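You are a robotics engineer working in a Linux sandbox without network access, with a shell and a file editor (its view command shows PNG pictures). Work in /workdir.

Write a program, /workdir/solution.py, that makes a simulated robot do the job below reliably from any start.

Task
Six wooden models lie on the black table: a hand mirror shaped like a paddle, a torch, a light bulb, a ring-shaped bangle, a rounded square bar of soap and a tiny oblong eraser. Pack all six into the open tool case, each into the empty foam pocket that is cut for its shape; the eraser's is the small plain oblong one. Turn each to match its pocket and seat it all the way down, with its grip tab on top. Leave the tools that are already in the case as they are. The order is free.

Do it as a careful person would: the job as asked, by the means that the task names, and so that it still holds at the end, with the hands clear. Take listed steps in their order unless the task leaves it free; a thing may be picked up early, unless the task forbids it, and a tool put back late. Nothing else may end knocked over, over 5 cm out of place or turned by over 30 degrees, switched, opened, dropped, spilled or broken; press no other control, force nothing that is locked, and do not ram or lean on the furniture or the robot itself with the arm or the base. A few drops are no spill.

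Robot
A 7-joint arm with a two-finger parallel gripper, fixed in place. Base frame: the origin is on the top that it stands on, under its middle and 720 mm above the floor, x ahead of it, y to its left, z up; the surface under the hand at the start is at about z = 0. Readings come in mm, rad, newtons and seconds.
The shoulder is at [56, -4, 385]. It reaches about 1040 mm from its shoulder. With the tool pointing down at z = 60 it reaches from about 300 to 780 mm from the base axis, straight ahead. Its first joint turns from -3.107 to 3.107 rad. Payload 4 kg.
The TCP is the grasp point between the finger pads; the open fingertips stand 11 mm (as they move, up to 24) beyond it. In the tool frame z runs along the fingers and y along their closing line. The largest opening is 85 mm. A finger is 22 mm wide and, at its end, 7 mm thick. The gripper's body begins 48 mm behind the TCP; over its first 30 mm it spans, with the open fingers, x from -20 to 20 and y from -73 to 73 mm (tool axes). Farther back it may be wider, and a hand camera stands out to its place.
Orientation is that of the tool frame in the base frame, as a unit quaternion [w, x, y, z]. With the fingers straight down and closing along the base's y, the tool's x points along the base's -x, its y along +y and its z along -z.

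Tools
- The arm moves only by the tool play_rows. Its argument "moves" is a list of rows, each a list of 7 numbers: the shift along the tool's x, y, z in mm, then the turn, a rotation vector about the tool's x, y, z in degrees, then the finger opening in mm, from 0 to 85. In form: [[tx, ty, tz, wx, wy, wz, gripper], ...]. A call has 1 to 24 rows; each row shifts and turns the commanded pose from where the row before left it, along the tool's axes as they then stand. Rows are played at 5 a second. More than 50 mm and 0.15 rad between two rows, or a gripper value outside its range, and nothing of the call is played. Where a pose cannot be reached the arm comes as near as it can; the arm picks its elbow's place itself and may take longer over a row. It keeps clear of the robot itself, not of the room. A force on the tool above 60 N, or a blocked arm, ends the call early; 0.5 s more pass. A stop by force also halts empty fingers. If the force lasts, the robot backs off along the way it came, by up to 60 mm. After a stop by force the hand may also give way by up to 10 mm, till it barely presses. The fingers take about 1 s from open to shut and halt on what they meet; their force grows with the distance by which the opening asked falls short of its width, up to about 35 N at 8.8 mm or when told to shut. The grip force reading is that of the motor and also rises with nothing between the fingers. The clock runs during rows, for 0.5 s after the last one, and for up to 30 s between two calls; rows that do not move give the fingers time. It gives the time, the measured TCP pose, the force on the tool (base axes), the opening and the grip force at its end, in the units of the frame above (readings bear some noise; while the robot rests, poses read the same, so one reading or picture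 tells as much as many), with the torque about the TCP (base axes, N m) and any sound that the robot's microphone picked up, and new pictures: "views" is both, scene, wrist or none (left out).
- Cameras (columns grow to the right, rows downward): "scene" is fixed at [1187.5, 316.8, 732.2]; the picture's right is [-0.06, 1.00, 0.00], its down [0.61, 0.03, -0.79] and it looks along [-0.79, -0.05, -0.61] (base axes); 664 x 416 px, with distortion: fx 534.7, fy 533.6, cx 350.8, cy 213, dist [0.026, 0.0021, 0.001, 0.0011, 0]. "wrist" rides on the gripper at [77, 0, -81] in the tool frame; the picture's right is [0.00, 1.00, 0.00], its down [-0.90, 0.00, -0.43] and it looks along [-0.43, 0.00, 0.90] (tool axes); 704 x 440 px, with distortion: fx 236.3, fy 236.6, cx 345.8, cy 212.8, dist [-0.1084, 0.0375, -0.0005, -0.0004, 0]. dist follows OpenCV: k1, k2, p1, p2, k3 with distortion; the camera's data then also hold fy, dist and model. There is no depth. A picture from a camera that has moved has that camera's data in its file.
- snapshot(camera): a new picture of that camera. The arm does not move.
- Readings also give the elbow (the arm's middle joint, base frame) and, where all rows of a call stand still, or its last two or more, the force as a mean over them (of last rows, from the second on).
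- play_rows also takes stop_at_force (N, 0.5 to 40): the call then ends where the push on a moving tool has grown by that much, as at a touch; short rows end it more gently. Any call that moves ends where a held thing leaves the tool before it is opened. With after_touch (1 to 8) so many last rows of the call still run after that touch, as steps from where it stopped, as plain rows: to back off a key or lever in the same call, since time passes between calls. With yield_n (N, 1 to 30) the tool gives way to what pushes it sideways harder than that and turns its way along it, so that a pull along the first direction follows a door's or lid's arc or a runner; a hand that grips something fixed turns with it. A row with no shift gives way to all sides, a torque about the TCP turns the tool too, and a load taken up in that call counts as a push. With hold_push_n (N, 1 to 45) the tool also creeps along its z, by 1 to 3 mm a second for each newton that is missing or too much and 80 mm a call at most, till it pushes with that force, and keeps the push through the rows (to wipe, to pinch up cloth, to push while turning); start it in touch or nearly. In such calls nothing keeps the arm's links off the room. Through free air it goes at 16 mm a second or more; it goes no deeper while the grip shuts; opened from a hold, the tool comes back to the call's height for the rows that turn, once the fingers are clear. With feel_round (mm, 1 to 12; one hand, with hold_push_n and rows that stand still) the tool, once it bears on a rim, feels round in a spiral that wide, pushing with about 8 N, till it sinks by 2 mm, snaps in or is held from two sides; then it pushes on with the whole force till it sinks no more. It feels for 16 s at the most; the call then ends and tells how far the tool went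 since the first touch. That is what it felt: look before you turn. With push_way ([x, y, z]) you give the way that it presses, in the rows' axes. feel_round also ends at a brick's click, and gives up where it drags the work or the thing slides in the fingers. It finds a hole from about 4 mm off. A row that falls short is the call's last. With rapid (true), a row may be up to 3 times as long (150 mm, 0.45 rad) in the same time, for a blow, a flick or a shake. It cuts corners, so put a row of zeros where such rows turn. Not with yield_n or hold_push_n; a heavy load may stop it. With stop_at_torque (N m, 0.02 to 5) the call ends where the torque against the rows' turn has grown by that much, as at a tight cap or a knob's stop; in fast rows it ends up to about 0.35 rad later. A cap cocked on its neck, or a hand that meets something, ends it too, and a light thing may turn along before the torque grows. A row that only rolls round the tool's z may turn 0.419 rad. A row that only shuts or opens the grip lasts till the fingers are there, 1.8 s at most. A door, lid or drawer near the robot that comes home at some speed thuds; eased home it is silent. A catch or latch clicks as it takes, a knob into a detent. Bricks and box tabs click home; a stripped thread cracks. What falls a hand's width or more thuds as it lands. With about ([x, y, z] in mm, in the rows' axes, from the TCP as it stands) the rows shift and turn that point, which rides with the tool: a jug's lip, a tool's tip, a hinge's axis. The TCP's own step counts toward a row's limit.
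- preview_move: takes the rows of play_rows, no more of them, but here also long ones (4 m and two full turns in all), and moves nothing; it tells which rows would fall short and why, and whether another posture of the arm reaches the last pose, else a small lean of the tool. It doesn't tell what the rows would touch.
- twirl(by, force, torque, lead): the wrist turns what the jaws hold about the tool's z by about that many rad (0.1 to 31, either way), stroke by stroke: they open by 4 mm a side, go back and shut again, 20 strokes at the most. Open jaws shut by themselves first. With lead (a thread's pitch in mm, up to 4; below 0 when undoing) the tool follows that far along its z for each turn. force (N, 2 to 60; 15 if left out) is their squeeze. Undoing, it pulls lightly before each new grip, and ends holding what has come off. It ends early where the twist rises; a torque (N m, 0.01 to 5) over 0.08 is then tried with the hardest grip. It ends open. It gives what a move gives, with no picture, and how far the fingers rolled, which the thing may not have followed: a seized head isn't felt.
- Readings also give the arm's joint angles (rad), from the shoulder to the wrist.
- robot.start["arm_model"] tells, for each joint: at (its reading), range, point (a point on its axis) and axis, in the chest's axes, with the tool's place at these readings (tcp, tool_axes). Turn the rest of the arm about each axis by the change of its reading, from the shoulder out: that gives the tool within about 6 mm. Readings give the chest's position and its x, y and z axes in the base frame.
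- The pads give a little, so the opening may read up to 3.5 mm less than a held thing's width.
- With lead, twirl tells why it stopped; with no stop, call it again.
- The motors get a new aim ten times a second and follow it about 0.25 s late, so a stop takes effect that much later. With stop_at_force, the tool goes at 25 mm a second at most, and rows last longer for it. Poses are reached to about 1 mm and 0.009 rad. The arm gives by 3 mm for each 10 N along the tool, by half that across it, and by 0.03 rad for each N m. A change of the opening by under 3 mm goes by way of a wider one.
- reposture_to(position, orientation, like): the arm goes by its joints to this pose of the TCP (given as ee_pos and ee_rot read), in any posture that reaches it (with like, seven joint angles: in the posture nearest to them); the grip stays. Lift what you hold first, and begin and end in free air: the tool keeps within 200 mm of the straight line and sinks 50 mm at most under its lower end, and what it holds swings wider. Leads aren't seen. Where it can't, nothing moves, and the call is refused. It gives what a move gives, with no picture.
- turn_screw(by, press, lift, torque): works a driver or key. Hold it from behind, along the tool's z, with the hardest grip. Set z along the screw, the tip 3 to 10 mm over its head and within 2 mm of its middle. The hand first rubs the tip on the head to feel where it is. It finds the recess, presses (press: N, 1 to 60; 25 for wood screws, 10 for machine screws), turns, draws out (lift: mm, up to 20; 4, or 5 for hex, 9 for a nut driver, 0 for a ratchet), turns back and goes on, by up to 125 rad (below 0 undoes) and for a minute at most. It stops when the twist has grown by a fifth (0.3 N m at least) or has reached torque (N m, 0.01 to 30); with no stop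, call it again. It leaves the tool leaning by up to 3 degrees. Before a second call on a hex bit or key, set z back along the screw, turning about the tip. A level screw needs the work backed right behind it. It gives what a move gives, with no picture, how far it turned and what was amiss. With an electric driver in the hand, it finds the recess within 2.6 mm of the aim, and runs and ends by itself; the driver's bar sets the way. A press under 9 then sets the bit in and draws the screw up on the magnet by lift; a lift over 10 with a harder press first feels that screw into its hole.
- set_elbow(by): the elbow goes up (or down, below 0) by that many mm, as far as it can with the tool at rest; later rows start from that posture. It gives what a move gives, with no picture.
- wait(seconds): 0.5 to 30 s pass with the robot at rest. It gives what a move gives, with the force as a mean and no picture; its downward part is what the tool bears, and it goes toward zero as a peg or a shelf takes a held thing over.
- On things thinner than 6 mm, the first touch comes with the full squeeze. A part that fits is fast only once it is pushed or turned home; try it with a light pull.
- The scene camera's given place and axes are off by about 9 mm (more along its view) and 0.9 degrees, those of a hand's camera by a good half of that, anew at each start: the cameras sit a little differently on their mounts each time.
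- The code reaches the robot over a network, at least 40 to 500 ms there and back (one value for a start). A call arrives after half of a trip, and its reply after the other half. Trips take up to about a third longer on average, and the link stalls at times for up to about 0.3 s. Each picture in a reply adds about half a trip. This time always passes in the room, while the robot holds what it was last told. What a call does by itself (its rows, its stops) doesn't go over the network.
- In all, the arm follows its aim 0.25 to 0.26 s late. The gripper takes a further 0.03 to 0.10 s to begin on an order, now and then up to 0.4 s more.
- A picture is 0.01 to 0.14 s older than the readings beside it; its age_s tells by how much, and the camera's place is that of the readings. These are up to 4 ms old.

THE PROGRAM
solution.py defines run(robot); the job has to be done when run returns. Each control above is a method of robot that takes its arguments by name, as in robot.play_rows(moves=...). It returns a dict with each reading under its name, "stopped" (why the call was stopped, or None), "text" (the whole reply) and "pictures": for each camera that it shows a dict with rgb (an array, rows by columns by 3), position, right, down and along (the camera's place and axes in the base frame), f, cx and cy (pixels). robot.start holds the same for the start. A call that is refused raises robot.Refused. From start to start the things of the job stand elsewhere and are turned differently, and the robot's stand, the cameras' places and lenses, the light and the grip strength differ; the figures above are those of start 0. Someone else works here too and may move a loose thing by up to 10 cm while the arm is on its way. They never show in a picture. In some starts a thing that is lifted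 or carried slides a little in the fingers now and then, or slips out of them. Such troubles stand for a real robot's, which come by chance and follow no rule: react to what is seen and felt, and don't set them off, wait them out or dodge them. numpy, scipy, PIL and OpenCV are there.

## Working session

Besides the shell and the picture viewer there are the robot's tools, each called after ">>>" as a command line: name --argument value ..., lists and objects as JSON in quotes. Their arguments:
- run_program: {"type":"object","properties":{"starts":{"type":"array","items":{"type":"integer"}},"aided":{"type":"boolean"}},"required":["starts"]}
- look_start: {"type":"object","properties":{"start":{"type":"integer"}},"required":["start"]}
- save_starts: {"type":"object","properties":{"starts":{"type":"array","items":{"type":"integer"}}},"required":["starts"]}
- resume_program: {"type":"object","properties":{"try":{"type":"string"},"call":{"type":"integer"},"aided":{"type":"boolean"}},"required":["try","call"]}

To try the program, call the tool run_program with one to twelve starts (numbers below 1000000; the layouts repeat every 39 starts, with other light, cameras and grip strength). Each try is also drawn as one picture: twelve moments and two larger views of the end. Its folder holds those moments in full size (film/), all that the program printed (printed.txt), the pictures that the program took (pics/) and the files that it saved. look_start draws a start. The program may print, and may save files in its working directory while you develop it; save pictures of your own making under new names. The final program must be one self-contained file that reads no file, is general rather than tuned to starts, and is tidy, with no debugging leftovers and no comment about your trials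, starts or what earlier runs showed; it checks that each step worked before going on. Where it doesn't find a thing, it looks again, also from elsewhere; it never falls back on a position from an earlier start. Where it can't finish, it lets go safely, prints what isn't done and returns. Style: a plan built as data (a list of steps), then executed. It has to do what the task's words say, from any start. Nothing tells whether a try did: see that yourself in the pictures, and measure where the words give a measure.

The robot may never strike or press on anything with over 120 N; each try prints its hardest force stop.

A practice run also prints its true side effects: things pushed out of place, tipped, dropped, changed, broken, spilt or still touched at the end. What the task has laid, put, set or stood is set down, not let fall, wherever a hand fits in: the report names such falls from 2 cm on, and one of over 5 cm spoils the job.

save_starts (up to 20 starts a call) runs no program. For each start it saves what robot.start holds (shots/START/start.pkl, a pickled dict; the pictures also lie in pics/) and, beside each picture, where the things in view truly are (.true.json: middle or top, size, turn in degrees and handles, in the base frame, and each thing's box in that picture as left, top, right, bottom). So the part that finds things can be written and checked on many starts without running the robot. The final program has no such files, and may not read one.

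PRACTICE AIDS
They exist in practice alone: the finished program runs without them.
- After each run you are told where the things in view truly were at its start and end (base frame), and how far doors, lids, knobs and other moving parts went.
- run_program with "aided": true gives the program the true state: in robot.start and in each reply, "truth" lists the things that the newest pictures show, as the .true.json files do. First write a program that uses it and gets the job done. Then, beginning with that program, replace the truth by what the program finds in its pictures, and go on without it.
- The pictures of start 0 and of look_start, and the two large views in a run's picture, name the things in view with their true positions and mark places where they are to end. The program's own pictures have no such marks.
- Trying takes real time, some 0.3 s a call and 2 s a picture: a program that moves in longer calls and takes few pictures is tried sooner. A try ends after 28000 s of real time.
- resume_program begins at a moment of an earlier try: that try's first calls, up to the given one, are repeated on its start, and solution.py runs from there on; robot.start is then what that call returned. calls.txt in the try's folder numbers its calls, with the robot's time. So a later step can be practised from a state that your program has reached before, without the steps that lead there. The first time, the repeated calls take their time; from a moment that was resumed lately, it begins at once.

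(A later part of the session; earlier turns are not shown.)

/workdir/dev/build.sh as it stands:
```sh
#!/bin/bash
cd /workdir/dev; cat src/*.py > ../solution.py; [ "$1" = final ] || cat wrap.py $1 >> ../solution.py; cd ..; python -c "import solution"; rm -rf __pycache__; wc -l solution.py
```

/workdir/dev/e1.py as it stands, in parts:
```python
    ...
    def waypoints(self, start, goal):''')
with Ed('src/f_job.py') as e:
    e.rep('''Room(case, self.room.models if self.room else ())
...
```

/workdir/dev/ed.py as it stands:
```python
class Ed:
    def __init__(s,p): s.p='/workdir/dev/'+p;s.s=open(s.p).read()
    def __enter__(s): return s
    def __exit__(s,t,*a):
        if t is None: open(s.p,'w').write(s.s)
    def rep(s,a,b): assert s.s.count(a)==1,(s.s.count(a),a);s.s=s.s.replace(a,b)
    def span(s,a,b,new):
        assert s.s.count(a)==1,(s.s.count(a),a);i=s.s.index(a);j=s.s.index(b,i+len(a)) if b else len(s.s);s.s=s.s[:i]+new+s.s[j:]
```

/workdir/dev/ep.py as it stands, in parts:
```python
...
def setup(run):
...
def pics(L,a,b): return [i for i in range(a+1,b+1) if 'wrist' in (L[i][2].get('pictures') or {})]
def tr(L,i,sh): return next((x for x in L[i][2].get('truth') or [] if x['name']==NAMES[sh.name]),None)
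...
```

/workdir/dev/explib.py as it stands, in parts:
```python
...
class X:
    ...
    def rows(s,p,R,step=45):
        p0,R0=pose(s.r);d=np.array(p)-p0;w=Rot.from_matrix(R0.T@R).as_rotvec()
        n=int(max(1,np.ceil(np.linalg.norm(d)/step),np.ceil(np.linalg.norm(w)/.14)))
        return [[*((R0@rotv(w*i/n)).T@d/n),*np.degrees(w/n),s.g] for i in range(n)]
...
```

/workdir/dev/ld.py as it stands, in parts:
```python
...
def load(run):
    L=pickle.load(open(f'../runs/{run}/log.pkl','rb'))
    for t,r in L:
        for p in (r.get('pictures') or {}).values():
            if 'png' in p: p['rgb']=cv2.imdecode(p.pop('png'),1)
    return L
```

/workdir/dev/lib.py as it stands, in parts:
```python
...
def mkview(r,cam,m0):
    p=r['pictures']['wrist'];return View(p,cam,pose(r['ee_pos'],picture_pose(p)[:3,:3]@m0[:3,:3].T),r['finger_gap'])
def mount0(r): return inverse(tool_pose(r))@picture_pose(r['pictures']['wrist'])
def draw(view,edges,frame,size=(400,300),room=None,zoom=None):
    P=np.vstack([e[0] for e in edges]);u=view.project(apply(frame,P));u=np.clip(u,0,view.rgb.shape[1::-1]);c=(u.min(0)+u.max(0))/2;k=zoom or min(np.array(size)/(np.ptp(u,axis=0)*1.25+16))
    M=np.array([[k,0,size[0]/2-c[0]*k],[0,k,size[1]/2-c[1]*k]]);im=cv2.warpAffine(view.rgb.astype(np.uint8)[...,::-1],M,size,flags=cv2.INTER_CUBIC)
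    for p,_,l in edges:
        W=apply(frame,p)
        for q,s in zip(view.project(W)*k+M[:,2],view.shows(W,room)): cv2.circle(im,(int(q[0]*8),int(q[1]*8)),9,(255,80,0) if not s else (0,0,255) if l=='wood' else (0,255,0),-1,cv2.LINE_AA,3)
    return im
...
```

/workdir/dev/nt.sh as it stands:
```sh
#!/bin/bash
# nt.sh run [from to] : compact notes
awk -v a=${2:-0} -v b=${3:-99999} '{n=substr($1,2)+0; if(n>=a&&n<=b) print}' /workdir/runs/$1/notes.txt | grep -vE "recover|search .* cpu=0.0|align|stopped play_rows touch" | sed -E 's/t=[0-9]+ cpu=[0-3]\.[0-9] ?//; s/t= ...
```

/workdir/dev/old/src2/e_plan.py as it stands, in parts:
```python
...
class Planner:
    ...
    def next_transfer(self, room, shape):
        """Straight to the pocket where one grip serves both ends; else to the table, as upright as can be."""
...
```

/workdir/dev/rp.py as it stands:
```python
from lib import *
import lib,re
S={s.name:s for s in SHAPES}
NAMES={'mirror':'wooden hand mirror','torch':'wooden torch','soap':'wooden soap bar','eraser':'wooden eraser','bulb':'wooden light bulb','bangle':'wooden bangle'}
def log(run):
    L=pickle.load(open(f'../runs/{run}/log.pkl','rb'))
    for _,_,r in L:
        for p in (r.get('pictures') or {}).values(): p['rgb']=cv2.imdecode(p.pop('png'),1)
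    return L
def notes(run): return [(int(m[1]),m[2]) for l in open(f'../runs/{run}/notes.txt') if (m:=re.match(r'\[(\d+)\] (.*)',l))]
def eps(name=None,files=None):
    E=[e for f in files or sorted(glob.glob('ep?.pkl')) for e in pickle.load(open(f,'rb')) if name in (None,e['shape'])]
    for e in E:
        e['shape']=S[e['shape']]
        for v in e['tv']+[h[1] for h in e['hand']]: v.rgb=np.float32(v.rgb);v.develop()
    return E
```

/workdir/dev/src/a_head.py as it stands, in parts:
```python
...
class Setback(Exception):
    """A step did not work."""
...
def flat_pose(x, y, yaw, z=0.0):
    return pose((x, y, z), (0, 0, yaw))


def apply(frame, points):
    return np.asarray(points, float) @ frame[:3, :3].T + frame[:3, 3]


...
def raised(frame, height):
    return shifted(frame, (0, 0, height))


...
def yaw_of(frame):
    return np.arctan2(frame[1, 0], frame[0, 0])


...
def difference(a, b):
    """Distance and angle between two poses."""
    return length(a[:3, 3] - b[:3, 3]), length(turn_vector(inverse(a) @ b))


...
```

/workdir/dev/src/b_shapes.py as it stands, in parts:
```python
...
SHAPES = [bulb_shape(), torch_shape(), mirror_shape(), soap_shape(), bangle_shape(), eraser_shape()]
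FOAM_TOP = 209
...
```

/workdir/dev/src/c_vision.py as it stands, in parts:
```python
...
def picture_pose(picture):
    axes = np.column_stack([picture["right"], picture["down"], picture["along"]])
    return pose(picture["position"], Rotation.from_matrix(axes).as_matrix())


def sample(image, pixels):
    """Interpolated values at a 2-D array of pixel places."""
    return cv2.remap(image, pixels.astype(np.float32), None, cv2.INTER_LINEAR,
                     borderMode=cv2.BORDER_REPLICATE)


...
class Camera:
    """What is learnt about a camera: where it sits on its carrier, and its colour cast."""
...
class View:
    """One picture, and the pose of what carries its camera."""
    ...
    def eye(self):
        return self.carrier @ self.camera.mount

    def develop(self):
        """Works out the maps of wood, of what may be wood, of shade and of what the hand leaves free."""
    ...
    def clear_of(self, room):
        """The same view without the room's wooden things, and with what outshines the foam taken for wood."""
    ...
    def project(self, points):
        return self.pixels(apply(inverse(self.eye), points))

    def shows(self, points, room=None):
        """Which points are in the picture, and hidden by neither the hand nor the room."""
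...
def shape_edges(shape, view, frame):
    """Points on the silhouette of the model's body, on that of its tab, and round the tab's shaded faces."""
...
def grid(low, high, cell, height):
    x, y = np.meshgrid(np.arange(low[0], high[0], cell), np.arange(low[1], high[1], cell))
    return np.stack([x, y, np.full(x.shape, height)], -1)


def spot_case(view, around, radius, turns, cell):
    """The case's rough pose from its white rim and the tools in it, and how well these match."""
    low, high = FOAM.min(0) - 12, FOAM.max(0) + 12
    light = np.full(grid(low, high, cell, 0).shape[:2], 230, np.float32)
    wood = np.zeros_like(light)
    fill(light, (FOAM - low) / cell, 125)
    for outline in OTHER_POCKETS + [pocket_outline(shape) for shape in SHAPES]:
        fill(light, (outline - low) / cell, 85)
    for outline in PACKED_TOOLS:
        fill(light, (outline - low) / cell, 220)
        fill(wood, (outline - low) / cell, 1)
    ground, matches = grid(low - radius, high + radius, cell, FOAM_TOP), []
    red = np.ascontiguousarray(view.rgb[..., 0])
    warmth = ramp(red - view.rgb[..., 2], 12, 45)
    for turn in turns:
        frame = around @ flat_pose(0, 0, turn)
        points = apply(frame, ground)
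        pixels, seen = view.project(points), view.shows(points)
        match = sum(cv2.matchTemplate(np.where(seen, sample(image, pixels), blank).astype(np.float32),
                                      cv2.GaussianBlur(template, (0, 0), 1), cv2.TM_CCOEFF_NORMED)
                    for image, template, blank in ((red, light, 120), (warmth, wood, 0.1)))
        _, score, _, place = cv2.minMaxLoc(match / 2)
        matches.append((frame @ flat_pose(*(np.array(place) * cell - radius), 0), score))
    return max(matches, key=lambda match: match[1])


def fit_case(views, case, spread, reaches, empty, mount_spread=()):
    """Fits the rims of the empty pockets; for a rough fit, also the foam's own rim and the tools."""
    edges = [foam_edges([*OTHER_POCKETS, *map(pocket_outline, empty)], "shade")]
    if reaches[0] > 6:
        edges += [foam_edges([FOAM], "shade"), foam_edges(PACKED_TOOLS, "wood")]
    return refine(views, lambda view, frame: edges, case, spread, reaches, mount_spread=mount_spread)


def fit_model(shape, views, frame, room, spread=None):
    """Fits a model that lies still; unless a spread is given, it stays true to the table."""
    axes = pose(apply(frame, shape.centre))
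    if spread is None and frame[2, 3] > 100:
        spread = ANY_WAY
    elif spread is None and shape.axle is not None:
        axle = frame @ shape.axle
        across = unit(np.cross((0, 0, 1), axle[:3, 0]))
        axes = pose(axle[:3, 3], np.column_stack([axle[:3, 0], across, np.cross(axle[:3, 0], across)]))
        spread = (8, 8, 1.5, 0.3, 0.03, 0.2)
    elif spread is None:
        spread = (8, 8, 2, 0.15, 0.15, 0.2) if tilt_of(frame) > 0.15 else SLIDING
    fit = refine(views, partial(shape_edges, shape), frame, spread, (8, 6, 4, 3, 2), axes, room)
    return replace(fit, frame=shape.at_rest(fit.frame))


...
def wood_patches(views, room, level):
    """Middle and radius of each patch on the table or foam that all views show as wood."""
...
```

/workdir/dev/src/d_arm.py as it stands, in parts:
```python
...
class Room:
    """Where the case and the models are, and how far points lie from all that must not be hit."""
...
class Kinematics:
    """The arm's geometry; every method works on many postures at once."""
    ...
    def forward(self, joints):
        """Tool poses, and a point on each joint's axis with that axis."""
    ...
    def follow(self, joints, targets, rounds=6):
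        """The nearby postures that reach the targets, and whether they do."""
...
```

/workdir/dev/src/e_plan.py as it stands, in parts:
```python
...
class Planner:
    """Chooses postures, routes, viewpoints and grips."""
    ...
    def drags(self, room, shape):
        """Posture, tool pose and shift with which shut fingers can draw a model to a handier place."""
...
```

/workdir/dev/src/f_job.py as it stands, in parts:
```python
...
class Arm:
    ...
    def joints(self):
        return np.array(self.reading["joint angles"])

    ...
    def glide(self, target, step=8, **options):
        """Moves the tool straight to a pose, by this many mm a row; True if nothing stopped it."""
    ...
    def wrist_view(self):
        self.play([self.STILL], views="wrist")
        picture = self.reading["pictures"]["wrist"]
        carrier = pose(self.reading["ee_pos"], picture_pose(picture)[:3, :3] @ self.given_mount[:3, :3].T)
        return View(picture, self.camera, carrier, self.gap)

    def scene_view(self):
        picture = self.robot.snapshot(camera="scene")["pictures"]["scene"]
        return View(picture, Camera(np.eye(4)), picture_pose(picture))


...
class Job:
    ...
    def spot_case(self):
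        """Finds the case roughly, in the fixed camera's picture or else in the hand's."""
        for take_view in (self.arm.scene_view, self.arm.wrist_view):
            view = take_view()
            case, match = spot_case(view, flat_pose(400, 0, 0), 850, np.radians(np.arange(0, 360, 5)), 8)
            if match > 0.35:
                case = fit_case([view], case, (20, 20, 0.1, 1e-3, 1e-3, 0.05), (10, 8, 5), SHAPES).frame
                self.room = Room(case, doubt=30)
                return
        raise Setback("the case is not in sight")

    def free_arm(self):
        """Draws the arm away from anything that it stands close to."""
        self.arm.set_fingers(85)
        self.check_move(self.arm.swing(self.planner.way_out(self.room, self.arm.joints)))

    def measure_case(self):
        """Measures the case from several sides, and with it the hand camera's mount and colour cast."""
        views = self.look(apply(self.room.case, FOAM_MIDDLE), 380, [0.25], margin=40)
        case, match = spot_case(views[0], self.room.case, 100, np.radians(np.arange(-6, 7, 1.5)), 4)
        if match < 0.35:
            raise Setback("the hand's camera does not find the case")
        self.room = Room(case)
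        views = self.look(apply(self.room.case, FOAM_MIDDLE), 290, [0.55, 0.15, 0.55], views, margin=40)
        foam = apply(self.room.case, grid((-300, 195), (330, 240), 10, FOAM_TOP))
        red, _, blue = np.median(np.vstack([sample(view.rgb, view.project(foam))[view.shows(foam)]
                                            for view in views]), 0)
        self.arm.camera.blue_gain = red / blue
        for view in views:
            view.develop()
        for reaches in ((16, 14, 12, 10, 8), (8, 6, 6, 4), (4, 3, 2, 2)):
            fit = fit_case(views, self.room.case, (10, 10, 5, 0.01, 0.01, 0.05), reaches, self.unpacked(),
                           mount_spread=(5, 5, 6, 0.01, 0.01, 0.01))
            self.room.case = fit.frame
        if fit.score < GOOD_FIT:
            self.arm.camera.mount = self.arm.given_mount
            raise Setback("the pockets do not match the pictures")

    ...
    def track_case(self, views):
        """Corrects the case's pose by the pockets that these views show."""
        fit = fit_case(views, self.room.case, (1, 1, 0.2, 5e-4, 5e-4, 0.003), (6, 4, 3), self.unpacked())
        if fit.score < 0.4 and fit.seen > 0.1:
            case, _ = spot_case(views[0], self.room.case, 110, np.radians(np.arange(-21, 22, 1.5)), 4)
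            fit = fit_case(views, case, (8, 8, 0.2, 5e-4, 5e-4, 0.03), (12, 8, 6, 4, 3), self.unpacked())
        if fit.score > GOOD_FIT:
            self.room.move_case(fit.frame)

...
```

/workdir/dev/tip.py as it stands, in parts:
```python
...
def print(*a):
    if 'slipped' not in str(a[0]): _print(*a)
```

```bash
cd /workdir/dev; export OMP_NUM_THREADS=1 OPENBLAS_NUM_THREADS=1; cat > t29.py <<'E'
from rp import *
import sys,builtins
D=pickle.load(open('starts.pkl','rb'));keep=[]
def mx(m,*a,**k):
    if isinstance(m,list) and m and isinstance(m[0],tuple): keep[:]=m
    return builtins.max(m,*a,**k)
lib.max=mx
for n,(r,case) in list(D.items())[int(sys.argv[1])::2]:
    s=n
    p=r['pictures']['scene'];m0=mount0(r)
    V=[View(p,Camera(np.eye(4)),picture_pose(p)),mkview(r,Camera(m0),m0)]
    for v in V:
        spot_case(v,flat_pose(400,0,0),850,np.radians(np.arange(0,360,5)),8)
        ok=lambda f:np.less(difference(f,case),(80,.2)).all()
        for sel in ([m for m in keep if ok(m[0])],[m for m in keep if not np.less(difference(m[0],case),(150,.5)).all()]):
            if not sel: s+='  none     ';continue
            f,sc=builtins.max(sel,key=lambda m:m[1]);fit=fit_case([v],f,(20,20,.1,1e-3,1e-3,.05),(10,8,5),SHAPES)
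            s+=f'  {sc:.2f} {fit.score:.2f}/{fit.seen:.2f}'
        s+=' |'
    print(s,flush=True)
E
python t29.py 0 > o1.txt & python t29.py 1 > o2.txt; wait; cat o1.txt o2.txt | sort -k2 -n | head -70
```

```text
s1175  0.43 0.41/1.00  0.38 0.06/0.72 |  0.43 0.49/0.30  0.35 0.08/0.41 |
resumed  0.47 0.36/0.99  0.59 0.04/1.00 |  none       0.36 0.18/0.87 |
s9  0.54 0.47/1.00  0.47 0.09/1.00 |  0.62 0.41/0.59  0.35 0.06/0.77 |
s1182  0.62 0.77/0.88  0.30 0.10/0.84 |  0.72 0.56/0.75  0.33 0.08/0.26 |
s57  0.64 0.42/0.86  0.63 0.06/1.00 |  0.66 0.72/0.77  0.35 0.05/0.58 |
s42  0.65 0.72/0.87  0.52 0.10/1.00 |  0.62 0.66/0.76  0.31 0.08/0.62 |
s1586  0.66 0.68/0.98  0.57 0.06/0.99 |  0.46 0.39/0.31  0.38 0.07/0.39 |
s41  0.66 0.66/1.00  0.61 0.07/1.00 |  0.59 0.56/0.55  0.35 0.05/0.71 |
s12  0.68 0.72/0.87  0.52 0.06/1.00 |  0.67 0.42/0.77  0.32 0.06/0.61 |
s1578  0.68 0.75/1.00  0.61 0.07/1.00 |  0.70 0.68/0.82  0.35 0.06/0.51 |
s17  0.68 0.80/0.85  0.54 0.07/1.00 |  0.67 0.43/0.84  0.30 0.07/0.49 |
s59  0.68 0.45/0.92  0.64 0.06/1.00 |  0.57 0.20/0.74  0.33 0.07/0.44 |
s6  0.68 0.84/0.85  0.60 0.09/1.00 |  0.67 0.63/0.68  0.38 0.13/0.48 |
s14  0.69 0.79/0.77  0.28 0.08/0.45 |  0.65 0.58/0.64  0.32 0.06/0.75 |
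s157  0.69 0.56/1.00  0.60 0.05/1.00 |  0.57 0.61/0.51  0.30 0.11/0.61 |
s1972  0.69 0.59/1.00  0.65 0.06/1.00 |  0.55 0.73/0.50  0.38 0.09/0.43 |
s27  0.69 0.44/1.00  0.63 0.06/1.00 |  0.67 0.47/0.72  0.31 0.08/0.63 |
s1184  0.70 0.40/0.96  0.63 0.06/1.00 |  0.67 0.68/0.76  0.33 0.05/0.41 |
s79  0.70 0.63/0.99  0.56 0.05/1.00 |  0.66 0.64/0.66  0.38 0.13/0.51 |
s85  0.70 0.40/1.00  0.60 0.04/1.00 |  0.70 0.58/0.81  0.30 0.07/0.41 |
s1173  0.71 0.53/1.00  0.60 0.05/1.00 |  0.61 0.57/0.64  0.31 0.08/0.42 |
s1579  0.71 0.55/0.87  0.65 0.08/1.00 |  0.51 0.49/0.58  0.35 0.28/0.60 |
s1958  0.71 0.45/0.96  0.65 0.07/1.00 |  0.59 0.64/0.58  0.33 0.03/0.75 |
s104  0.72 0.59/0.86  0.57 0.06/1.00 |  none       0.38 0.04/0.41 |
s1960  0.72 0.64/0.89  0.62 0.06/1.00 |  0.72 0.71/0.89  0.34 0.05/0.29 |
s1968  0.72 0.40/1.00  0.62 0.04/1.00 |  0.67 0.73/0.72  0.34 0.06/0.33 |
s20  0.72 0.53/0.93  0.61 0.07/1.00 |  0.71 0.40/0.82  0.31 0.13/0.81 |
s44  0.72 0.60/1.00  0.52 0.07/1.00 |  0.49 0.48/0.52  0.36 0.05/0.85 |
s0  0.73 0.56/0.95  0.63 0.03/1.00 |  0.57 0.42/0.77  0.31 0.07/0.58 |
s101  0.73 0.64/0.90  0.59 0.05/1.00 |  0.59 0.67/0.56  0.26 0.10/0.31 |
s1170  0.73 0.45/1.00  0.61 0.06/1.00 |  0.68 0.50/0.72  0.36 0.12/0.58 |
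s133  0.73 0.67/1.00  0.62 0.14/1.00 |  0.62 0.67/0.71  0.32 0.07/0.35 |
s1582  0.73 0.56/1.00  0.66 0.08/1.00 |  0.56 0.66/0.49  0.37 0.05/0.36 |
s1585  0.73 0.77/0.98  0.65 0.07/1.00 |  0.64 0.67/0.81  0.31 0.12/0.81 |
s18  0.73 0.53/0.93  0.56 0.09/1.00 |  0.49 0.63/0.43  0.30 0.09/0.33 |
s1956  0.73 0.66/0.91  0.61 0.06/1.00 |  0.69 0.73/0.73  0.30 0.10/0.75 |
s196  0.73 0.64/0.93  0.57 0.06/1.00 |  0.77 0.58/0.91  0.38 0.25/0.89 |
s2  0.73 0.53/1.00  0.61 0.12/1.00 |  0.71 0.74/0.78  0.31 0.09/0.37 |
s1587  0.74 0.40/0.99  0.63 0.05/1.00 |  0.62 0.52/0.76  0.39 0.14/0.67 |
s99  0.74 0.71/1.00  0.58 0.09/1.00 |  0.66 0.69/0.66  0.37 0.14/0.45 |
s100  0.75 0.60/1.00  0.62 0.08/1.00 |  0.60 0.33/0.69  0.35 0.07/0.34 |
s118  0.75 0.67/0.93  0.33 0.21/0.93 |  0.70 0.60/0.76  0.29 0.13/0.23 |
s1575  0.75 0.66/0.96  0.64 0.09/1.00 |  0.57 0.44/0.51  0.33 0.06/0.35 |
s1962  0.75 0.62/0.99  0.53 0.05/1.00 |  0.63 0.33/0.71  0.33 0.10/0.44 |
s26  0.75 0.66/1.00  0.55 0.06/1.00 |  0.69 0.62/0.92  0.35 0.08/0.36 |
s39  0.75 0.49/0.95  0.62 0.10/1.00 |  0.61 0.56/0.54  0.30 0.05/0.66 |
s65  0.75 0.85/0.87  0.61 0.12/1.00 |  0.39 0.63/0.23  0.38 0.08/0.41 |
s102  0.76 0.78/1.00  0.62 0.06/1.00 |  0.72 0.52/0.83  0.36 0.22/0.84 |
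s11  0.76 0.56/1.00  0.38 0.06/0.77 |  0.62 0.47/0.63  0.36 0.07/0.40 |
s1172  0.76 0.59/1.00  0.56 0.06/0.99 |  0.39 0.28/0.24  0.34 0.06/0.61 |
s1179  0.76 0.56/1.00  0.51 0.08/1.00 |  0.66 0.71/0.62  0.35 0.08/0.33 |
s1183  0.76 0.79/0.87  0.57 0.06/1.00 |  0.55 0.52/0.48  0.31 0.12/0.42 |
s13  0.76 0.60/0.96  0.56 0.07/1.00 |  0.56 0.55/0.43  0.30 0.07/0.71 |
s180  0.76 0.59/1.00  0.64 0.07/1.00 |  0.53 0.51/0.45  0.33 0.30/0.48 |
s19  0.76 0.81/1.00  0.65 0.06/1.00 |  0.56 0.51/0.62  0.33 0.06/0.34 |
s1964  0.76 0.67/0.98  0.62 0.05/1.00 |  0.68 0.76/0.79  0.34 0.08/0.33 |
s1970  0.76 0.55/1.00  0.46 0.06/1.00 |  0.62 0.44/0.70  0.32 0.14/0.59 |
s23  0.76 0.58/0.93  0.50 0.11/1.00 |  0.66 0.68/0.81  0.31 0.26/0.86 |
s47  0.76 0.58/0.98  0.64 0.08/1.00 |  0.51 0.42/0.54  0.28 0.08/0.74 |
s49  0.76 0.78/1.00  0.63 0.06/1.00 |  0.67 0.51/0.88  0.33 0.21/0.87 |
s51  0.76 0.73/1.00  0.59 0.09/1.00 |  0.67 0.66/0.82  0.32 0.06/0.57 |
s58  0.76 0.62/0.99  0.62 0.05/1.00 |  0.58 0.47/0.58  0.35 0.13/0.56 |
s8  0.76 0.77/0.93  0.67 0.08/1.00 |  0.59 0.53/0.64  0.36 0.05/0.53 |
s82  0.76 0.53/1.00  0.39 0.29/1.00 |  0.61 0.66/0.62  0.36 0.07/0.41 |
s10  0.77 0.70/1.00  0.64 0.06/1.00 |  0.42 0.49/0.32  0.36 0.08/0.36 |
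s1577  0.77 0.65/1.00  0.64 0.06/1.00 |  0.63 0.71/0.76  0.33 0.07/0.54 |
s1580  0.77 0.57/1.00  0.51 0.06/1.00 |  0.59 0.24/0.84  0.32 0.09/0.39 |
s3  0.77 0.76/1.00  0.54 0.08/1.00 |  0.74 0.70/0.77  0.32 0.19/0.18 |
s4  0.77 0.67/1.00  0.37 0.33/1.00 |  0.33 0.53/0.16  0.37 0.07/0.40 |
s45  0.77 0.78/0.90  0.66 0.06/1.00 |  0.62 0.69/0.70  0.33 0.20/0.70 |
```

```bash
cd /workdir/dev; export OMP_NUM_THREADS=1 OPENBLAS_NUM_THREADS=1; cat > t22.py <<'E'
from rp import *
D=pickle.load(open('starts.pkl','rb'))
r,case=D['s57'];p=r['pictures']['scene'];v=View(p,Camera(np.eye(4)),picture_pose(p))
rec=[];mt=cv2.matchTemplate
def f(a,b,m):
    x=mt(a,b,m);rec.append((a,b,x));return x
cv2.matchTemplate=f
spot_case(v,flat_pose(400,0,0),850,np.radians(np.arange(0,360,15)),8)
for k in range(0,len(rec),2):
    (a,b,x),(a2,b2,y)=rec[k:k+2];i,j=np.unravel_index(np.argmax(x+y),x.shape)
    print(k//2*15,round(float(x[i,j]),2),round(float(y[i,j]),2),'std of warmth there',a2[i:i+b.shape[0],j:j+b.shape[1]].std().round(4))
ims=[]
for n in ('s1175','s9'):
    r,_=D[n];ims.append(np.hstack([cv2.resize(r['pictures'][c]['rgb'][...,::-1],(664,416)) for c in('scene','wrist')]))
cv2.imwrite('m1.png',np.vstack(ims))
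E
python t22.py
```

```text
0 0.49 0.79 std of warmth there 0.2567
15 0.08 1.0 std of warmth there 0.0
30 0.21 0.96 std of warmth there 0.0
45 0.26 1.0 std of warmth there 0.0
60 0.29 0.2 std of warmth there 0.1703
75 0.05 0.68 std of warmth there 0.0
90 0.3 0.19 std of warmth there 0.1466
105 0.25 0.3 std of warmth there 0.0074
120 -0.05 1.0 std of warmth there 0.0
135 0.33 0.28 std of warmth there 0.1664
150 0.35 0.24 std of warmth there 0.0689
165 -0.12 1.0 std of warmth there 0.0
180 0.25 0.28 std of warmth there 0.2536
195 0.2 0.34 std of warmth there 0.1469
210 0.22 0.25 std of warmth there 0.145
225 0.16 1.0 std of warmth there 0.0
240 0.29 0.27 std of warmth there 0.1323
255 0.3 0.3 std of warmth there 0.1239
270 0.1 1.0 std of warmth there 0.0
285 0.34 0.12 std of warmth there 0.1845
300 0.24 0.2 std of warmth there 0.125
315 0.26 0.15 std of warmth there 0.157
330 -0.13 0.87 std of warmth there 0.0
345 0.28 0.55 std of warmth there 0.2559
```

View /workdir/dev/m1.png

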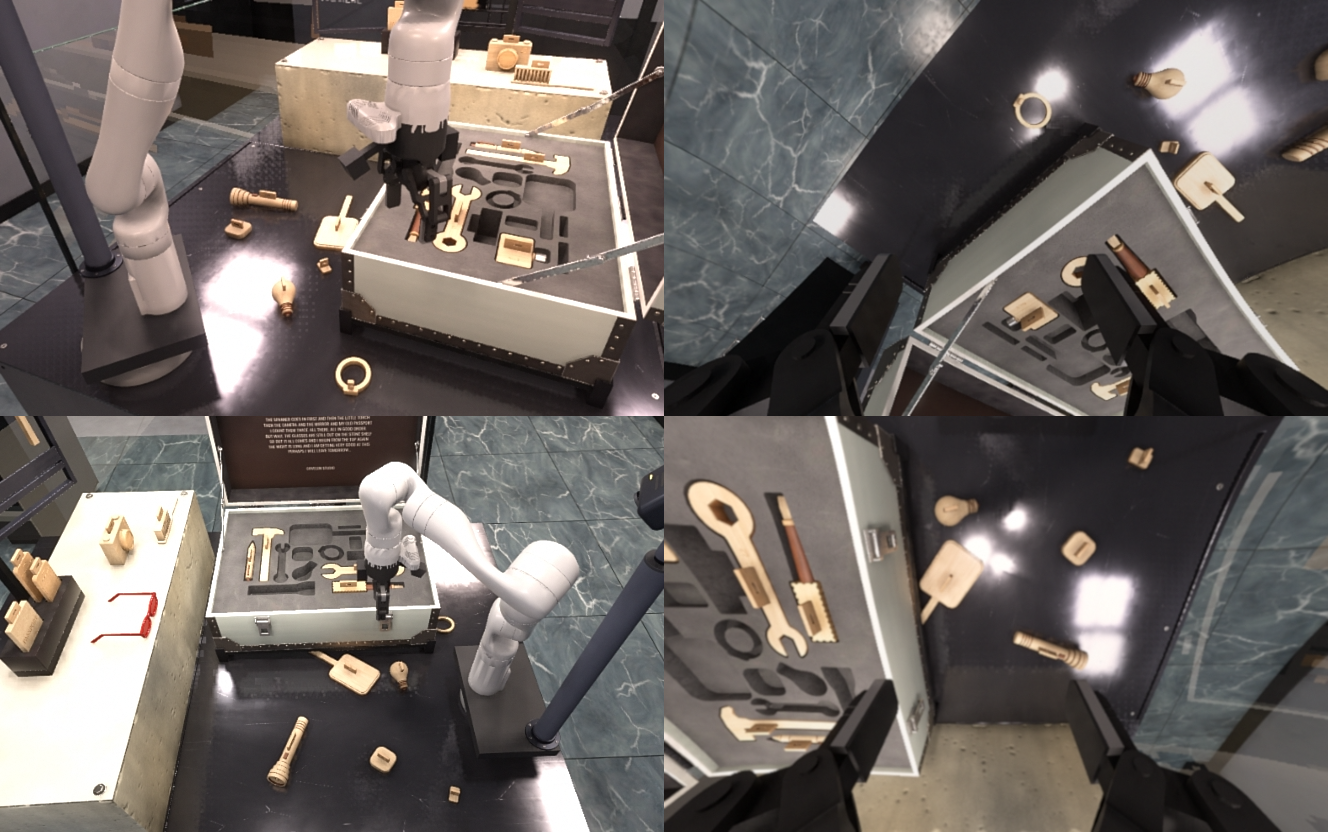

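```bash
cd /workdir/dev; export OMP_NUM_THREADS=1 OPENBLAS_NUM_THREADS=1; cat > t22.py <<'E'
from ed import Ed
with Ed('src/c_vision.py') as e:
    e.rep('''"""The case's rough pose from its white rim and the tools in it, and how well these match."""''',
          '''"""Rough poses of the case, each with how well its white rim and tools match the view; best first."""''')
    e.rep('''    for turn in turns:
        frame = around @''','''    grain = np.indices(ground.shape[:2]).sum(0) % 2     # without it, a blank area would match anything
    layers = (red, light, 120, 30 * grain), (warmth, wood, 0.1, 0.2 * grain)
    for turn in turns:
        frame = around @''')
    e.span('''        match = sum(cv2.matchTemplate(np.where(seen''','''        _, score, _, place = cv2.minMaxLoc(match / 2)''',
'''        match = sum(cv2.matchTemplate(np.float32(np.where(seen, sample(image, pixels), blank) + speckle),
                                      cv2.GaussianBlur(template, (0, 0), 1), cv2.TM_CCOEFF_NORMED)
                    for image, template, blank, speckle in layers)
''')
    e.rep("    return max(matches, key=lambda match: match[1])\n","    return sorted(matches, key=lambda match: -match[1])\n")
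E
python t22.py; cat > t29.py <<'E'
from rp import *
import sys
D=pickle.load(open('starts.pkl','rb'));R={}
for n,(r,case) in list(D.items())[int(sys.argv[1])::2]:
    p=r['pictures']['scene'];m0=mount0(r)
    V=[View(p,Camera(np.eye(4)),picture_pose(p)),mkview(r,Camera(m0),m0)];rows=[]
    for k,v in enumerate(V):
        for rank,(f,sc) in enumerate(spot_case(v,flat_pose(400,0,0),850,np.radians(np.arange(0,360,5)),8)[:10]):
            fits=[fit_case([u],f,(20,20,.1,1e-3,1e-3,.05),(12,10,8,5),SHAPES) for u in V]
            rows.append([k,rank,sc,*difference(f,case),*[x for t in fits for x in(t.score,t.seen,*difference(t.frame,case))]])
    R[n]=np.array(rows)
pickle.dump(R,open(f'o{sys.argv[1]}.pkl','wb'))
E
python t29.py 0 & python t29.py 1; wait; cat > t30.py <<'E'
import pickle,numpy as np
np.set_printoptions(suppress=True,precision=2,linewidth=200)
R={**pickle.load(open('o0.pkl','rb')),**pickle.load(open('o1.pkl','rb'))};T=[]
for n,a in R.items():
    ok=(a[:,3]<80)&(a[:,4]<.2);far=(a[:,3]>150)|(a[:,4]>.5);tot=a[:,5]*a[:,6]+a[:,9]*a[:,10];mx=lambda x:x.max() if len(x) else 0
    top=a[:,1]<3;b=a[top][tot[top].argmax()];j=5 if b[5]*b[6]>b[9]*b[10] else 9
    T.append([mx(a[ok&(a[:,0]==0),2]),mx(a[far&(a[:,0]==0),2]),mx(a[ok&(a[:,0]==1),2]),mx(a[far&(a[:,0]==1),2]),tot[top].max(),mx(tot[far]),b[j+2],b[j+3],b[7],b[11]])
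T=np.array(T);N=list(R)
print('scene true/false, wrist true/false, edges true/false, err, errs');print(T.min(0),T.max(0),np.median(T,0),sep='\n')
for k in np.argsort(T[:,4])[:8]: print(N[k],T[k])
for k in np.argsort(-T[:,6])[:4]: print(N[k],T[k])
E
python t30.py
```

```text
scene true/false, wrist true/false, edges true/false, err, errs
[0.41 0.   0.   0.   0.49 0.   0.55 0.   1.56 0.55]
[ 0.79  0.45  0.73  0.36  1.32  0.53 51.14  0.03 51.14 70.04]
[ 0.72  0.33  0.57  0.29  0.95  0.35 14.69  0.01 15.59  6.08]
resumed [ 0.45  0.27  0.    0.34  0.49  0.34 51.14  0.01 51.14 70.04]
s1175 [ 0.41  0.35  0.38  0.26  0.56  0.14  9.86  0.01  9.86 13.44]
s59 [ 0.65  0.    0.53  0.28  0.57  0.05 22.19  0.01 22.19 11.52]
s1587 [ 0.7   0.    0.58  0.36  0.57  0.2  10.58  0.02 34.68 10.58]
s104 [0.68 0.   0.   0.3  0.57 0.1  5.33 0.01 5.33 5.83]
s1172 [ 0.73  0.    0.34  0.31  0.66  0.12 13.95  0.01 13.95 23.36]
s88 [ 0.73  0.31  0.41  0.36  0.68  0.3  31.39  0.01 31.39  7.  ]
s9 [ 0.5   0.31  0.58  0.33  0.71  0.12 23.33  0.   23.33 25.74]
resumed [ 0.45  0.27  0.    0.34  0.49  0.34 51.14  0.01 51.14 70.04]
s27 [ 0.66  0.28  0.63  0.29  0.77  0.28 48.51  0.03 48.51  2.77]
s1964 [ 0.72  0.33  0.63  0.    1.26  0.33 39.64  0.02 39.64  3.75]
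s21 [ 0.73  0.32  0.51  0.28  0.93  0.33 35.45  0.   35.45  6.89]
```

```bash
cd /workdir/dev; cat > t30.py <<'E'
import pickle,numpy as np
np.set_printoptions(suppress=True,precision=2,linewidth=200)
R={**pickle.load(open('o0.pkl','rb')),**pickle.load(open('o1.pkl','rb'))};T=[]
for n,a in R.items():
    far=(a[:,3]>100)|(a[:,4]>.3);tot=a[:,2]+a[:,5]*a[:,6]+a[:,9]*a[:,10];mx=lambda x:x.max() if len(x) else 0
    top=a[:,1]<3;b=a[top][tot[top].argmax()]
    T.append([tot[top].max(),mx(tot[far]),tot[top].max()-mx(tot[far]),b[7],b[11],b[7] if b[5]>b[9] else b[11],b[11] if b[9]*b[10]>.2 else b[7],b[9]*b[10]])
T=np.array(T);N=list(R)
print('true false margin scene wrist byscore wristfirst');print(T.min(0),T[:].max(0),np.median(T,0),np.percentile(T,97,axis=0),sep='\n')
for k in np.argsort(T[:,0])[:5]: print(N[k],T[k])
for k in np.argsort(-T[:,6])[:5]: print(N[k],T[k])
for k in np.argsort(-T[:,4])[:5]: print(N[k],T[k])
E
python t30.py
```

```text
true false margin scene wrist byscore wristfirst
[0.94 0.41 0.33 1.56 0.55 0.55 0.55 0.06]
[ 2.08  0.92  1.36 49.38 58.87 49.38 49.38  0.64]
[ 1.62  0.68  0.99 15.59  6.12 10.11  6.55  0.33]
[ 2.    0.85  1.27 39.61 25.71 35.35 31.24  0.6 ]
resumed [ 0.94  0.61  0.33 49.38 39.1  49.38 49.38  0.12]
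s1175 [ 0.97  0.41  0.56  9.86 13.45 13.45  9.86  0.15]
s59 [ 1.17  0.54  0.63 22.28  8.02 22.28 22.28  0.13]
s1587 [ 1.2   0.61  0.59 49.38 58.87 49.38 49.38  0.1 ]
s104 [1.25 0.47 0.78 5.33 5.81 5.33 5.33 0.06]
s1587 [ 1.2   0.61  0.59 49.38 58.87 49.38 49.38  0.1 ]
resumed [ 0.94  0.61  0.33 49.38 39.1  49.38 49.38  0.12]
s100 [ 1.39  0.54  0.85 35.39 26.55 35.39 35.39  0.08]
s88 [ 1.36  0.61  0.75 31.41 18.46 31.41 31.41  0.09]
s9 [ 1.29  0.6   0.69 23.33 25.73 23.33 25.73  0.24]
s1587 [ 1.2   0.61  0.59 49.38 58.87 49.38 49.38  0.1 ]
resumed [ 0.94  0.61  0.33 49.38 39.1  49.38 49.38  0.12]
s100 [ 1.39  0.54  0.85 35.39 26.55 35.39 35.39  0.08]
s9 [ 1.29  0.6   0.69 23.33 25.73 23.33 25.73  0.24]
s50 [ 1.6   0.77  0.83 23.76 25.22 23.76 23.76  0.15]
```

```bash
cd /workdir/dev; export OMP_NUM_THREADS=1 OPENBLAS_NUM_THREADS=1; cat > t22.py <<'E'
from ed import Ed
with Ed('src/c_vision.py') as e:
    e.rep('''def fit_model(shape''','''def find_case(hand_view, fixed_view):
    """The case's rough pose, if the two views together bear one out."""
    options, turns = [(0.8, None)], np.radians(np.arange(0, 360, 5))
    for view in (hand_view, fixed_view):
        for guess, match in spot_case(view, flat_pose(400, 0, 0), 850, turns, 8)[:3]:
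            near, far = (fit_case([witness], guess, (20, 20, 0.1, 1e-3, 1e-3, 0.05), (12, 10, 8, 5), SHAPES)
                         for witness in (hand_view, fixed_view))
            options.append((match + near.score * near.seen + far.score * far.seen,
                            near.frame if near.score * near.seen > 0.2 else far.frame))
    return max(options, key=lambda option: option[0])[1]


def fit_model(shape''')
with Ed('src/f_job.py') as e:
    e.span('''        """Finds the case roughly, in the fixed''','''    def free_arm''','''        """Finds the case roughly; failing that, raises and turns the hand so that both cameras see anew."""
        case = find_case(self.arm.wrist_view(), self.arm.scene_view())
        if case is None:
            turn = flat_pose(0, 0, np.copysign(2, self.arm.joints[6]))
            self.arm.glide(raised(self.arm.aim, 40) @ turn, stop_at_force=8)
            raise Setback("the case is not in sight")
        self.room = Room(case, doubt=30)

''')
    e.rep("np.radians(np.arange(-6, 7, 1.5)), 4)","np.radians(np.arange(-6, 7, 1.5)), 4)[0]")
    e.rep("np.radians(np.arange(-21, 22, 1.5)), 4)","np.radians(np.arange(-21, 22, 1.5)), 4)[0]")
E
python t22.py; cat > t31.py <<'E'
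"""margins of measure_case on logs"""
from rp import *
import sys
seen=set()
for d in sorted(glob.glob('../runs/0[12]*/log.pkl'))[::-1][int(sys.argv[1])::2]:
    run=d.split('/')[2];n=run.split('start')[1];N=notes(run)
    end=next((i for i,t in N if t.startswith('measure_case')),None)
    if n in seen or end is None: continue
    seen.add(n);L=pickle.load(open(d,'rb'))[:end+1]
    for _,_,r in L:
        for p in (r.get('pictures') or {}).values(): p['rgb']=cv2.imdecode(p.pop('png'),1)
    m0=mount0(L[0][2]);cam=Camera(m0)
    idx=[i for i in range(1,end+1) if 'wrist' in (L[i][2].get('pictures') or {})][-4:]
    t=next(x for i in idx+[0] for x in L[i][2]['truth'] if x['name']=='mirror pocket')
    true=flat_pose(*t['top'][:2],np.radians(t['yaw']))@flat_pose(6,96.8,0)
    views=[mkview(L[i][2],cam,m0) for i in idx]
    case,match=spot_case(views[0],true@flat_pose(30,-20,.03),100,np.radians(np.arange(-6,7,1.5)),4)[0];e0=difference(case,true)[0]
    foam=apply(case,grid((-300,195),(330,240),10,FOAM_TOP))
    red,_,blue=np.median(np.vstack([sample(v.rgb,v.project(foam))[v.shows(foam)] for v in views]),0);cam.blue_gain=red/blue
    for v in views: v.develop()
    for reaches in ((16,14,12,10,8),(8,6,6,4),(4,3,2,2)):
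        fit=fit_case(views,case,(10,10,5,.01,.01,.05),reaches,SHAPES,mount_spread=(5,5,6,.01,.01,.01));case=fit.frame
    print(run,f'{match:.2f} {e0:.0f} {fit.score:.2f} {difference(case,true)[0]:.1f} {red:.0f} {red/blue:.2f}',flush=True)
K=Kinematics(L[0][2]);q=np.array(L[0][2]['joint angles']);T=K.forward(q[None])[0]
print('q7 change for +0.3 about tool z',(K.follow(q[None],T@flat_pose(0,0,.3))[0]-q),file=sys.stderr)
E
python t31.py 0 > o1.txt & python t31.py 1 > o2.txt; wait; cat o1.txt o2.txt | wc -l; for k in 2 4; do cat o1.txt o2.txt | sort -k$k -n | head -4; echo; done; for k in 3 5; do cat o1.txt o2.txt | sort -k$k -n | tail -4; echo; done
```

```text
79
017_start1176 0.50 10 0.94 0.8 168 1.21
010_start13 0.57 4 0.94 0.9 161 1.10
014_start57 0.59 5 0.94 0.6 146 1.14
018_start1580 0.59 11 0.95 10.8 130 1.07

017_start1184 0.74 2 0.91 0.4 131 1.08
012_start44 0.67 6 0.92 0.2 135 1.03
016_start102 0.66 6 0.92 0.3 152 1.13
021_start1952 0.66 5 0.92 1.3 137 1.05

019_start1580 0.59 11 0.95 10.9 130 1.07
021_start1962 0.65 12 0.94 0.4 126 1.04
018_start1585 0.67 13 0.95 0.6 151 1.07
014_start59 0.67 20 0.93 11.1 135 1.07

018_start1580 0.59 11 0.95 10.8 130 1.07
019_start1580 0.59 11 0.95 10.9 130 1.07
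021_start1970 0.69 6 0.92 11.0 136 1.13
014_start59 0.67 20 0.93 11.1 135 1.07
q7 change for +0.3 about tool z [[ 0.04  0.    0.06  0.   -0.02  0.   -0.28]]
q7 change for +0.3 about tool z [[ 0.03 -0.    0.05  0.   -0.01 -0.   -0.29]]
```

```bash
cd /workdir/dev; ./build.sh
```

```text
1963 solution.py
```

>>> resume_program --try "020_start1587" --call 386 --aided true

```text
start 1587: the program ran to its end; ended at 2877 s after 476 calls; force stops 0; side effects: none; picture: runs/024_start1587/film.png
truly, at the start (base frame, mm): wooden hand mirror middle [608.0, 304.0, 18.0], turned -61.0 degrees; mirror pocket top [494.0, -147.0, 189.0], turned 0.0 degrees; wooden bangle middle [296.0, 495.0, 16.0], turned 119.0 degrees; bangle pocket top [486.0, -52.0, 191.0], turned 60.0 degrees; wooden eraser middle [200.0, 348.0, 16.0], turned -130.0 degrees; eraser pocket top [404.0, -97.0, 193.0], turned -90.0 degrees; wooden soap bar middle [229.0, 637.0, 20.0], turned 76.0 degrees; soap pocket top [580.0, -51.0, 185.0], turned -90.0 degrees; wooden light bulb middle [295.0, 342.0, 38.0], turned 35.0 degrees; wooden torch middle [490.0, 566.0, 29.0], turned -55.0 degrees; torch pocket top [642.0, 106.0, 173.0], turned 180.0 degrees; near case latch middle [333.0, 226.0, 168.0], turned to 176.0 degrees (shut 0.0, open 176.0); wooden screwdriver middle [376.0, 105.0, 205.0], turned 180.0 degrees; large wooden spanner middle [388.0, 32.0, 211.0], turned 1.0 degrees
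truly, at the end (base frame, mm): wooden hand mirror middle [493.0, -148.0, 207.0], turned 0.0 degrees; mirror pocket top [494.0, -147.0, 189.0], turned 0.0 degrees; wooden bangle middle [343.0, 191.0, 16.0], turned 130.0 degrees; bangle pocket top [486.0, -52.0, 191.0], turned 60.0 degrees; wooden eraser middle [403.0, -97.0, 208.0], turned 90.0 degrees; eraser pocket top [404.0, -97.0, 193.0], turned -90.0 degrees; wooden soap bar middle [580.0, -51.0, 204.0], turned 90.0 degrees; soap pocket top [580.0, -51.0, 185.0], turned -90.0 degrees; wooden light bulb middle [572.0, 28.0, 203.0], turned -128.0 degrees; bulb pocket top [571.0, 29.0, 165.0], turned -128.0 degrees; wooden torch middle [641.0, 106.0, 201.0], turned -180.0 degrees; torch pocket top [642.0, 106.0, 173.0], turned 180.0 degrees; near case latch middle [333.0, 226.0, 168.0], turned to 176.0 degrees (shut 0.0, open 176.0); wooden screwdriver middle [376.0, 105.0, 205.0], turned 180.0 degrees; large wooden spanner middle [388.0, 32.0, 211.0], turned 1.0 degrees; far case latch middle [693.0, 226.0, 168.0], turned to 176.0 degrees (shut 0.0, open 176.0)
truly, parts that move: near case latch turns from 0 (shut) to 176 (open) degrees: 176 at the start, 176 to 176 on the way, 176 at the end; far case latch turns from 0 (shut) to 176 (open) degrees: 176 at the start, 176 to 176 on the way, 176 at the end; far stay arm turns from -4 (shut) to 175 (open) degrees: -0 at the start, -0 to -0 on the way, -0 at the end; far stay link turns from 0 (shut) to 178 (open) degrees: -0 at the start, -0 to -0 on the way, -0 at the end; near stay arm turns from -4 (shut) to 175 (open) degrees: -0 at the start, -0 to -0 on the way, -0 at the end; red sunglasses right temple turns from 88 (shut) to 0 (open) degrees: 0 at the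 start, 0 to 0 on the way, 0 at the end; tool case lid turns from 0 (shut) to 94 (open) degrees: 93.9 at the start, 93.9 to 93.9 on the way, 93.9 at the end; near stay link turns from 0 (shut) to 178 (open) degrees: -0 at the start, -0 to -0 on the way, -0 at the end
pack the bangle: it is no longer where it was
pack the bangle: it is nowhere to be seen
pack the bangle: it is nowhere to be seen
Not packed: bangle.
```

```bash
cd /workdir/dev; export OMP_NUM_THREADS=1 OPENBLAS_NUM_THREADS=1; ./nt.sh 024_start1587 | head -30; cat > t22.py <<'E'
from ep import *
L,N,m0,cam,case=setup('024_start1587')
k=[i for i,t in N if 'SETBACK' in t]
idx=pics(L,0,k[0])[-3:]+pics(L,0,k[1])[-4:-1]
ims=[]
for i in idx:
    v=mkview(L[i][2],cam,m0);im=np.uint8(v.rgb[...,::-1]).copy();u=v.project(np.array([343,191,6.]));cv2.circle(im,tuple(int(x) for x in u),40,(0,0,255));cv2.putText(im,str(i),(10,30),0,1,(0,255,0));ims.append(cv2.resize(im,(528,330)))
cv2.imwrite('m1.png',np.vstack([np.hstack(ims[:3]),np.hstack(ims[3:])]))
E
python t22.py
```

```text
[2] spot_case  ([-4.3 49.2 -0.2 0.3 -0.2 -0.8] 'mount' [-0 0 0 0 0 0])
[18] measure_case  ([-0.5 -0 0.2 -0.1 0.2 0.2] 'mount' [-1.2 -2 10.4 0.1 0.2 -0.8])
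[59] survey_table  cpu=21.8 ['bulb' 'torch' 'mirror' 'soap' 'bangle']
[90] search bulb cpu=83.7 
[98] inspect bulb cpu=113 [-0.3 0.9 1.4] yaw -1.7 tilt 2/2 true [572 28 203] z [163 242]
[127] search torch cpu=96.8 
[156] search mirror cpu=7 
[163] inspect mirror [0.9 -0 1.4] yaw 0.9 tilt 0.6/0 true [493 -148 207] z [189 225]
[191] search soap cpu=41.5 
[246] search bangle cpu=129.6 
[255] SETBACK inspect it is no longer where it was
[347] SETBACK search it is nowhere to be seen
[353] inspect eraser [0.1 0.2 0.2] yaw 0.5 tilt 0/0 true [200 348 16] z [0 31]
[353] grip eraser w=5 lean=-5 goal=[-96 -47 193] tilt=0 
[360] approach eraser [0.2 0.3 0.5] yaw 0.5 tilt 0/0 true [200 348 16] z [0 31]
[362] grasp eraser (4.8 34.4 [0.3 -0.1 0.3])
[364] ml  ([-1.5 0.3 -1.3 -0 0 -0] '[0.3 0.9 0.9] yaw 0.5 tilt 0.3/0 true [200 348 62] z [46 77]' 4.8 '0.94/0.6')
[368] ml  ([-0.9 0 -1 0 0.1 -0] '[0.9 -0.1 1.1] yaw 0.3 tilt 0.2/0 true [403 -97 270] z [255 286]' 4.8 '0.98/0.5')
[370] ml  ([-1.1 -0.1 -1.2 -0 0 -0] '[0.9 0 0.6] yaw 0.2 tilt 0.3/0 true [402 -97 232] z [216 247]' 4.8 '0.90/0.6')
[373] lower  ([0.8 0.6 -0.3 -0.2 -0 0.1] [-0.2 -0.4 0.5])
[379] confirm eraser ('[-0 -0.9 1] yaw 0 tilt 1.5/0 true [403 -97 208] z [193 224]' 'seat' [1.4 0.5 -0.3 -1.5 -0.2 -0.1] 0.86)
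[384] review  
[473] SETBACK search it is nowhere to be seen
```

View /workdir/dev/m1.png

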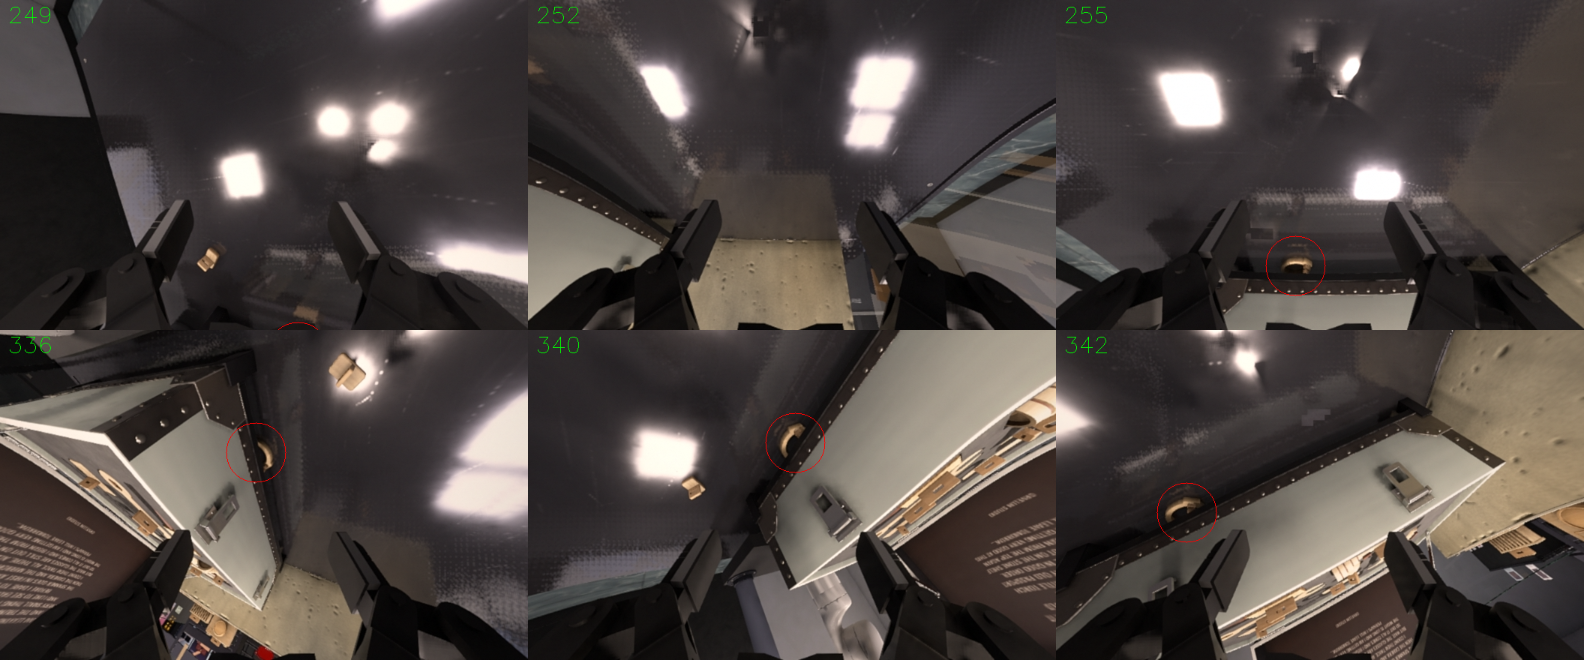

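```bash
cd /workdir/dev; export OMP_NUM_THREADS=1 OPENBLAS_NUM_THREADS=1; cat > t22.py <<'E'
from ep import *
L,N,m0,cam,case=setup('024_start1587');sh=S['bangle'];room=Room(case);P=Planner(Kinematics(L[0][2]))
V=[mkview(L[i][2],cam,m0).clear_of(room) for i in (336,340,342)]
print(tr(L,340,sh))
for v in V: print(v.eye[:3,3])
print([(m,r) for m,r in wood_patches(V[:2],room,0)])
best=None
for yaw in range(130,490,30):
    f=fit_model(sh,V[:2],flat_pose(343,191,np.radians(yaw)),room);print(yaw%360,f.frame[:3,3],round(np.degrees(yaw_of(f.frame))),round(f.score,2),round(f.seen,2))
F=flat_pose(343,191,np.radians(130))
cv2.imwrite('m1.png',np.vstack([np.hstack([draw(v,shape_edges(sh,v,F),F,room=room) for v in V])]))
t=time.time();print(P.next_transfer(Room(case,{sh:F}),sh));print(next(P.drags(Room(case,{sh:F}),sh),None),time.time()-t)
E
python t22.py
```

```text
{'name': 'wooden bangle', 'centre': [343.0, 191.0, 16.0], 'size': [67.0, 79.0, 32.0], 'yaw': 130.0, 'tilt': 0, 'foot_top_z': [0.0, 32.0]}
[137.08 373.08 264.53]
[439.39 433.2  264.69]
[541.63 443.33 264.78]
[(array([348.16, 207.29,   0.  ]), 31.64263153076172), (array([206.69, 355.35,   0.  ]), 30.37277603149414), (array([322.94, 545.03,   0.  ]), 70.50005340576172)]
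130 [343.29 189.2    0.2 ] 131 0.55 0.58
160 [342.27 188.     0.13] 155 0.41 0.6
190 [351.86 187.95   0.19] -155 0.3 0.58
220 [352.13 190.29   0.4 ] -127 0.39 0.58
250 [347.73 190.67   0.25] -96 0.42 0.55
280 [344.07 189.83   0.17] -82 0.45 0.52
310 [341.74 188.3    0.14] -58 0.5 0.5
340 [341.25 187.09   0.18] -42 0.48 0.48
10 [345.58 185.2    0.24] 8 0.42 0.45
40 [350.23 187.75   0.26] 53 0.43 0.48
70 [349.04 189.25   0.24] 77 0.48 0.51
100 [345.67 189.6    0.14] 106 0.48 0.54
None
None 11.95976710319519
```

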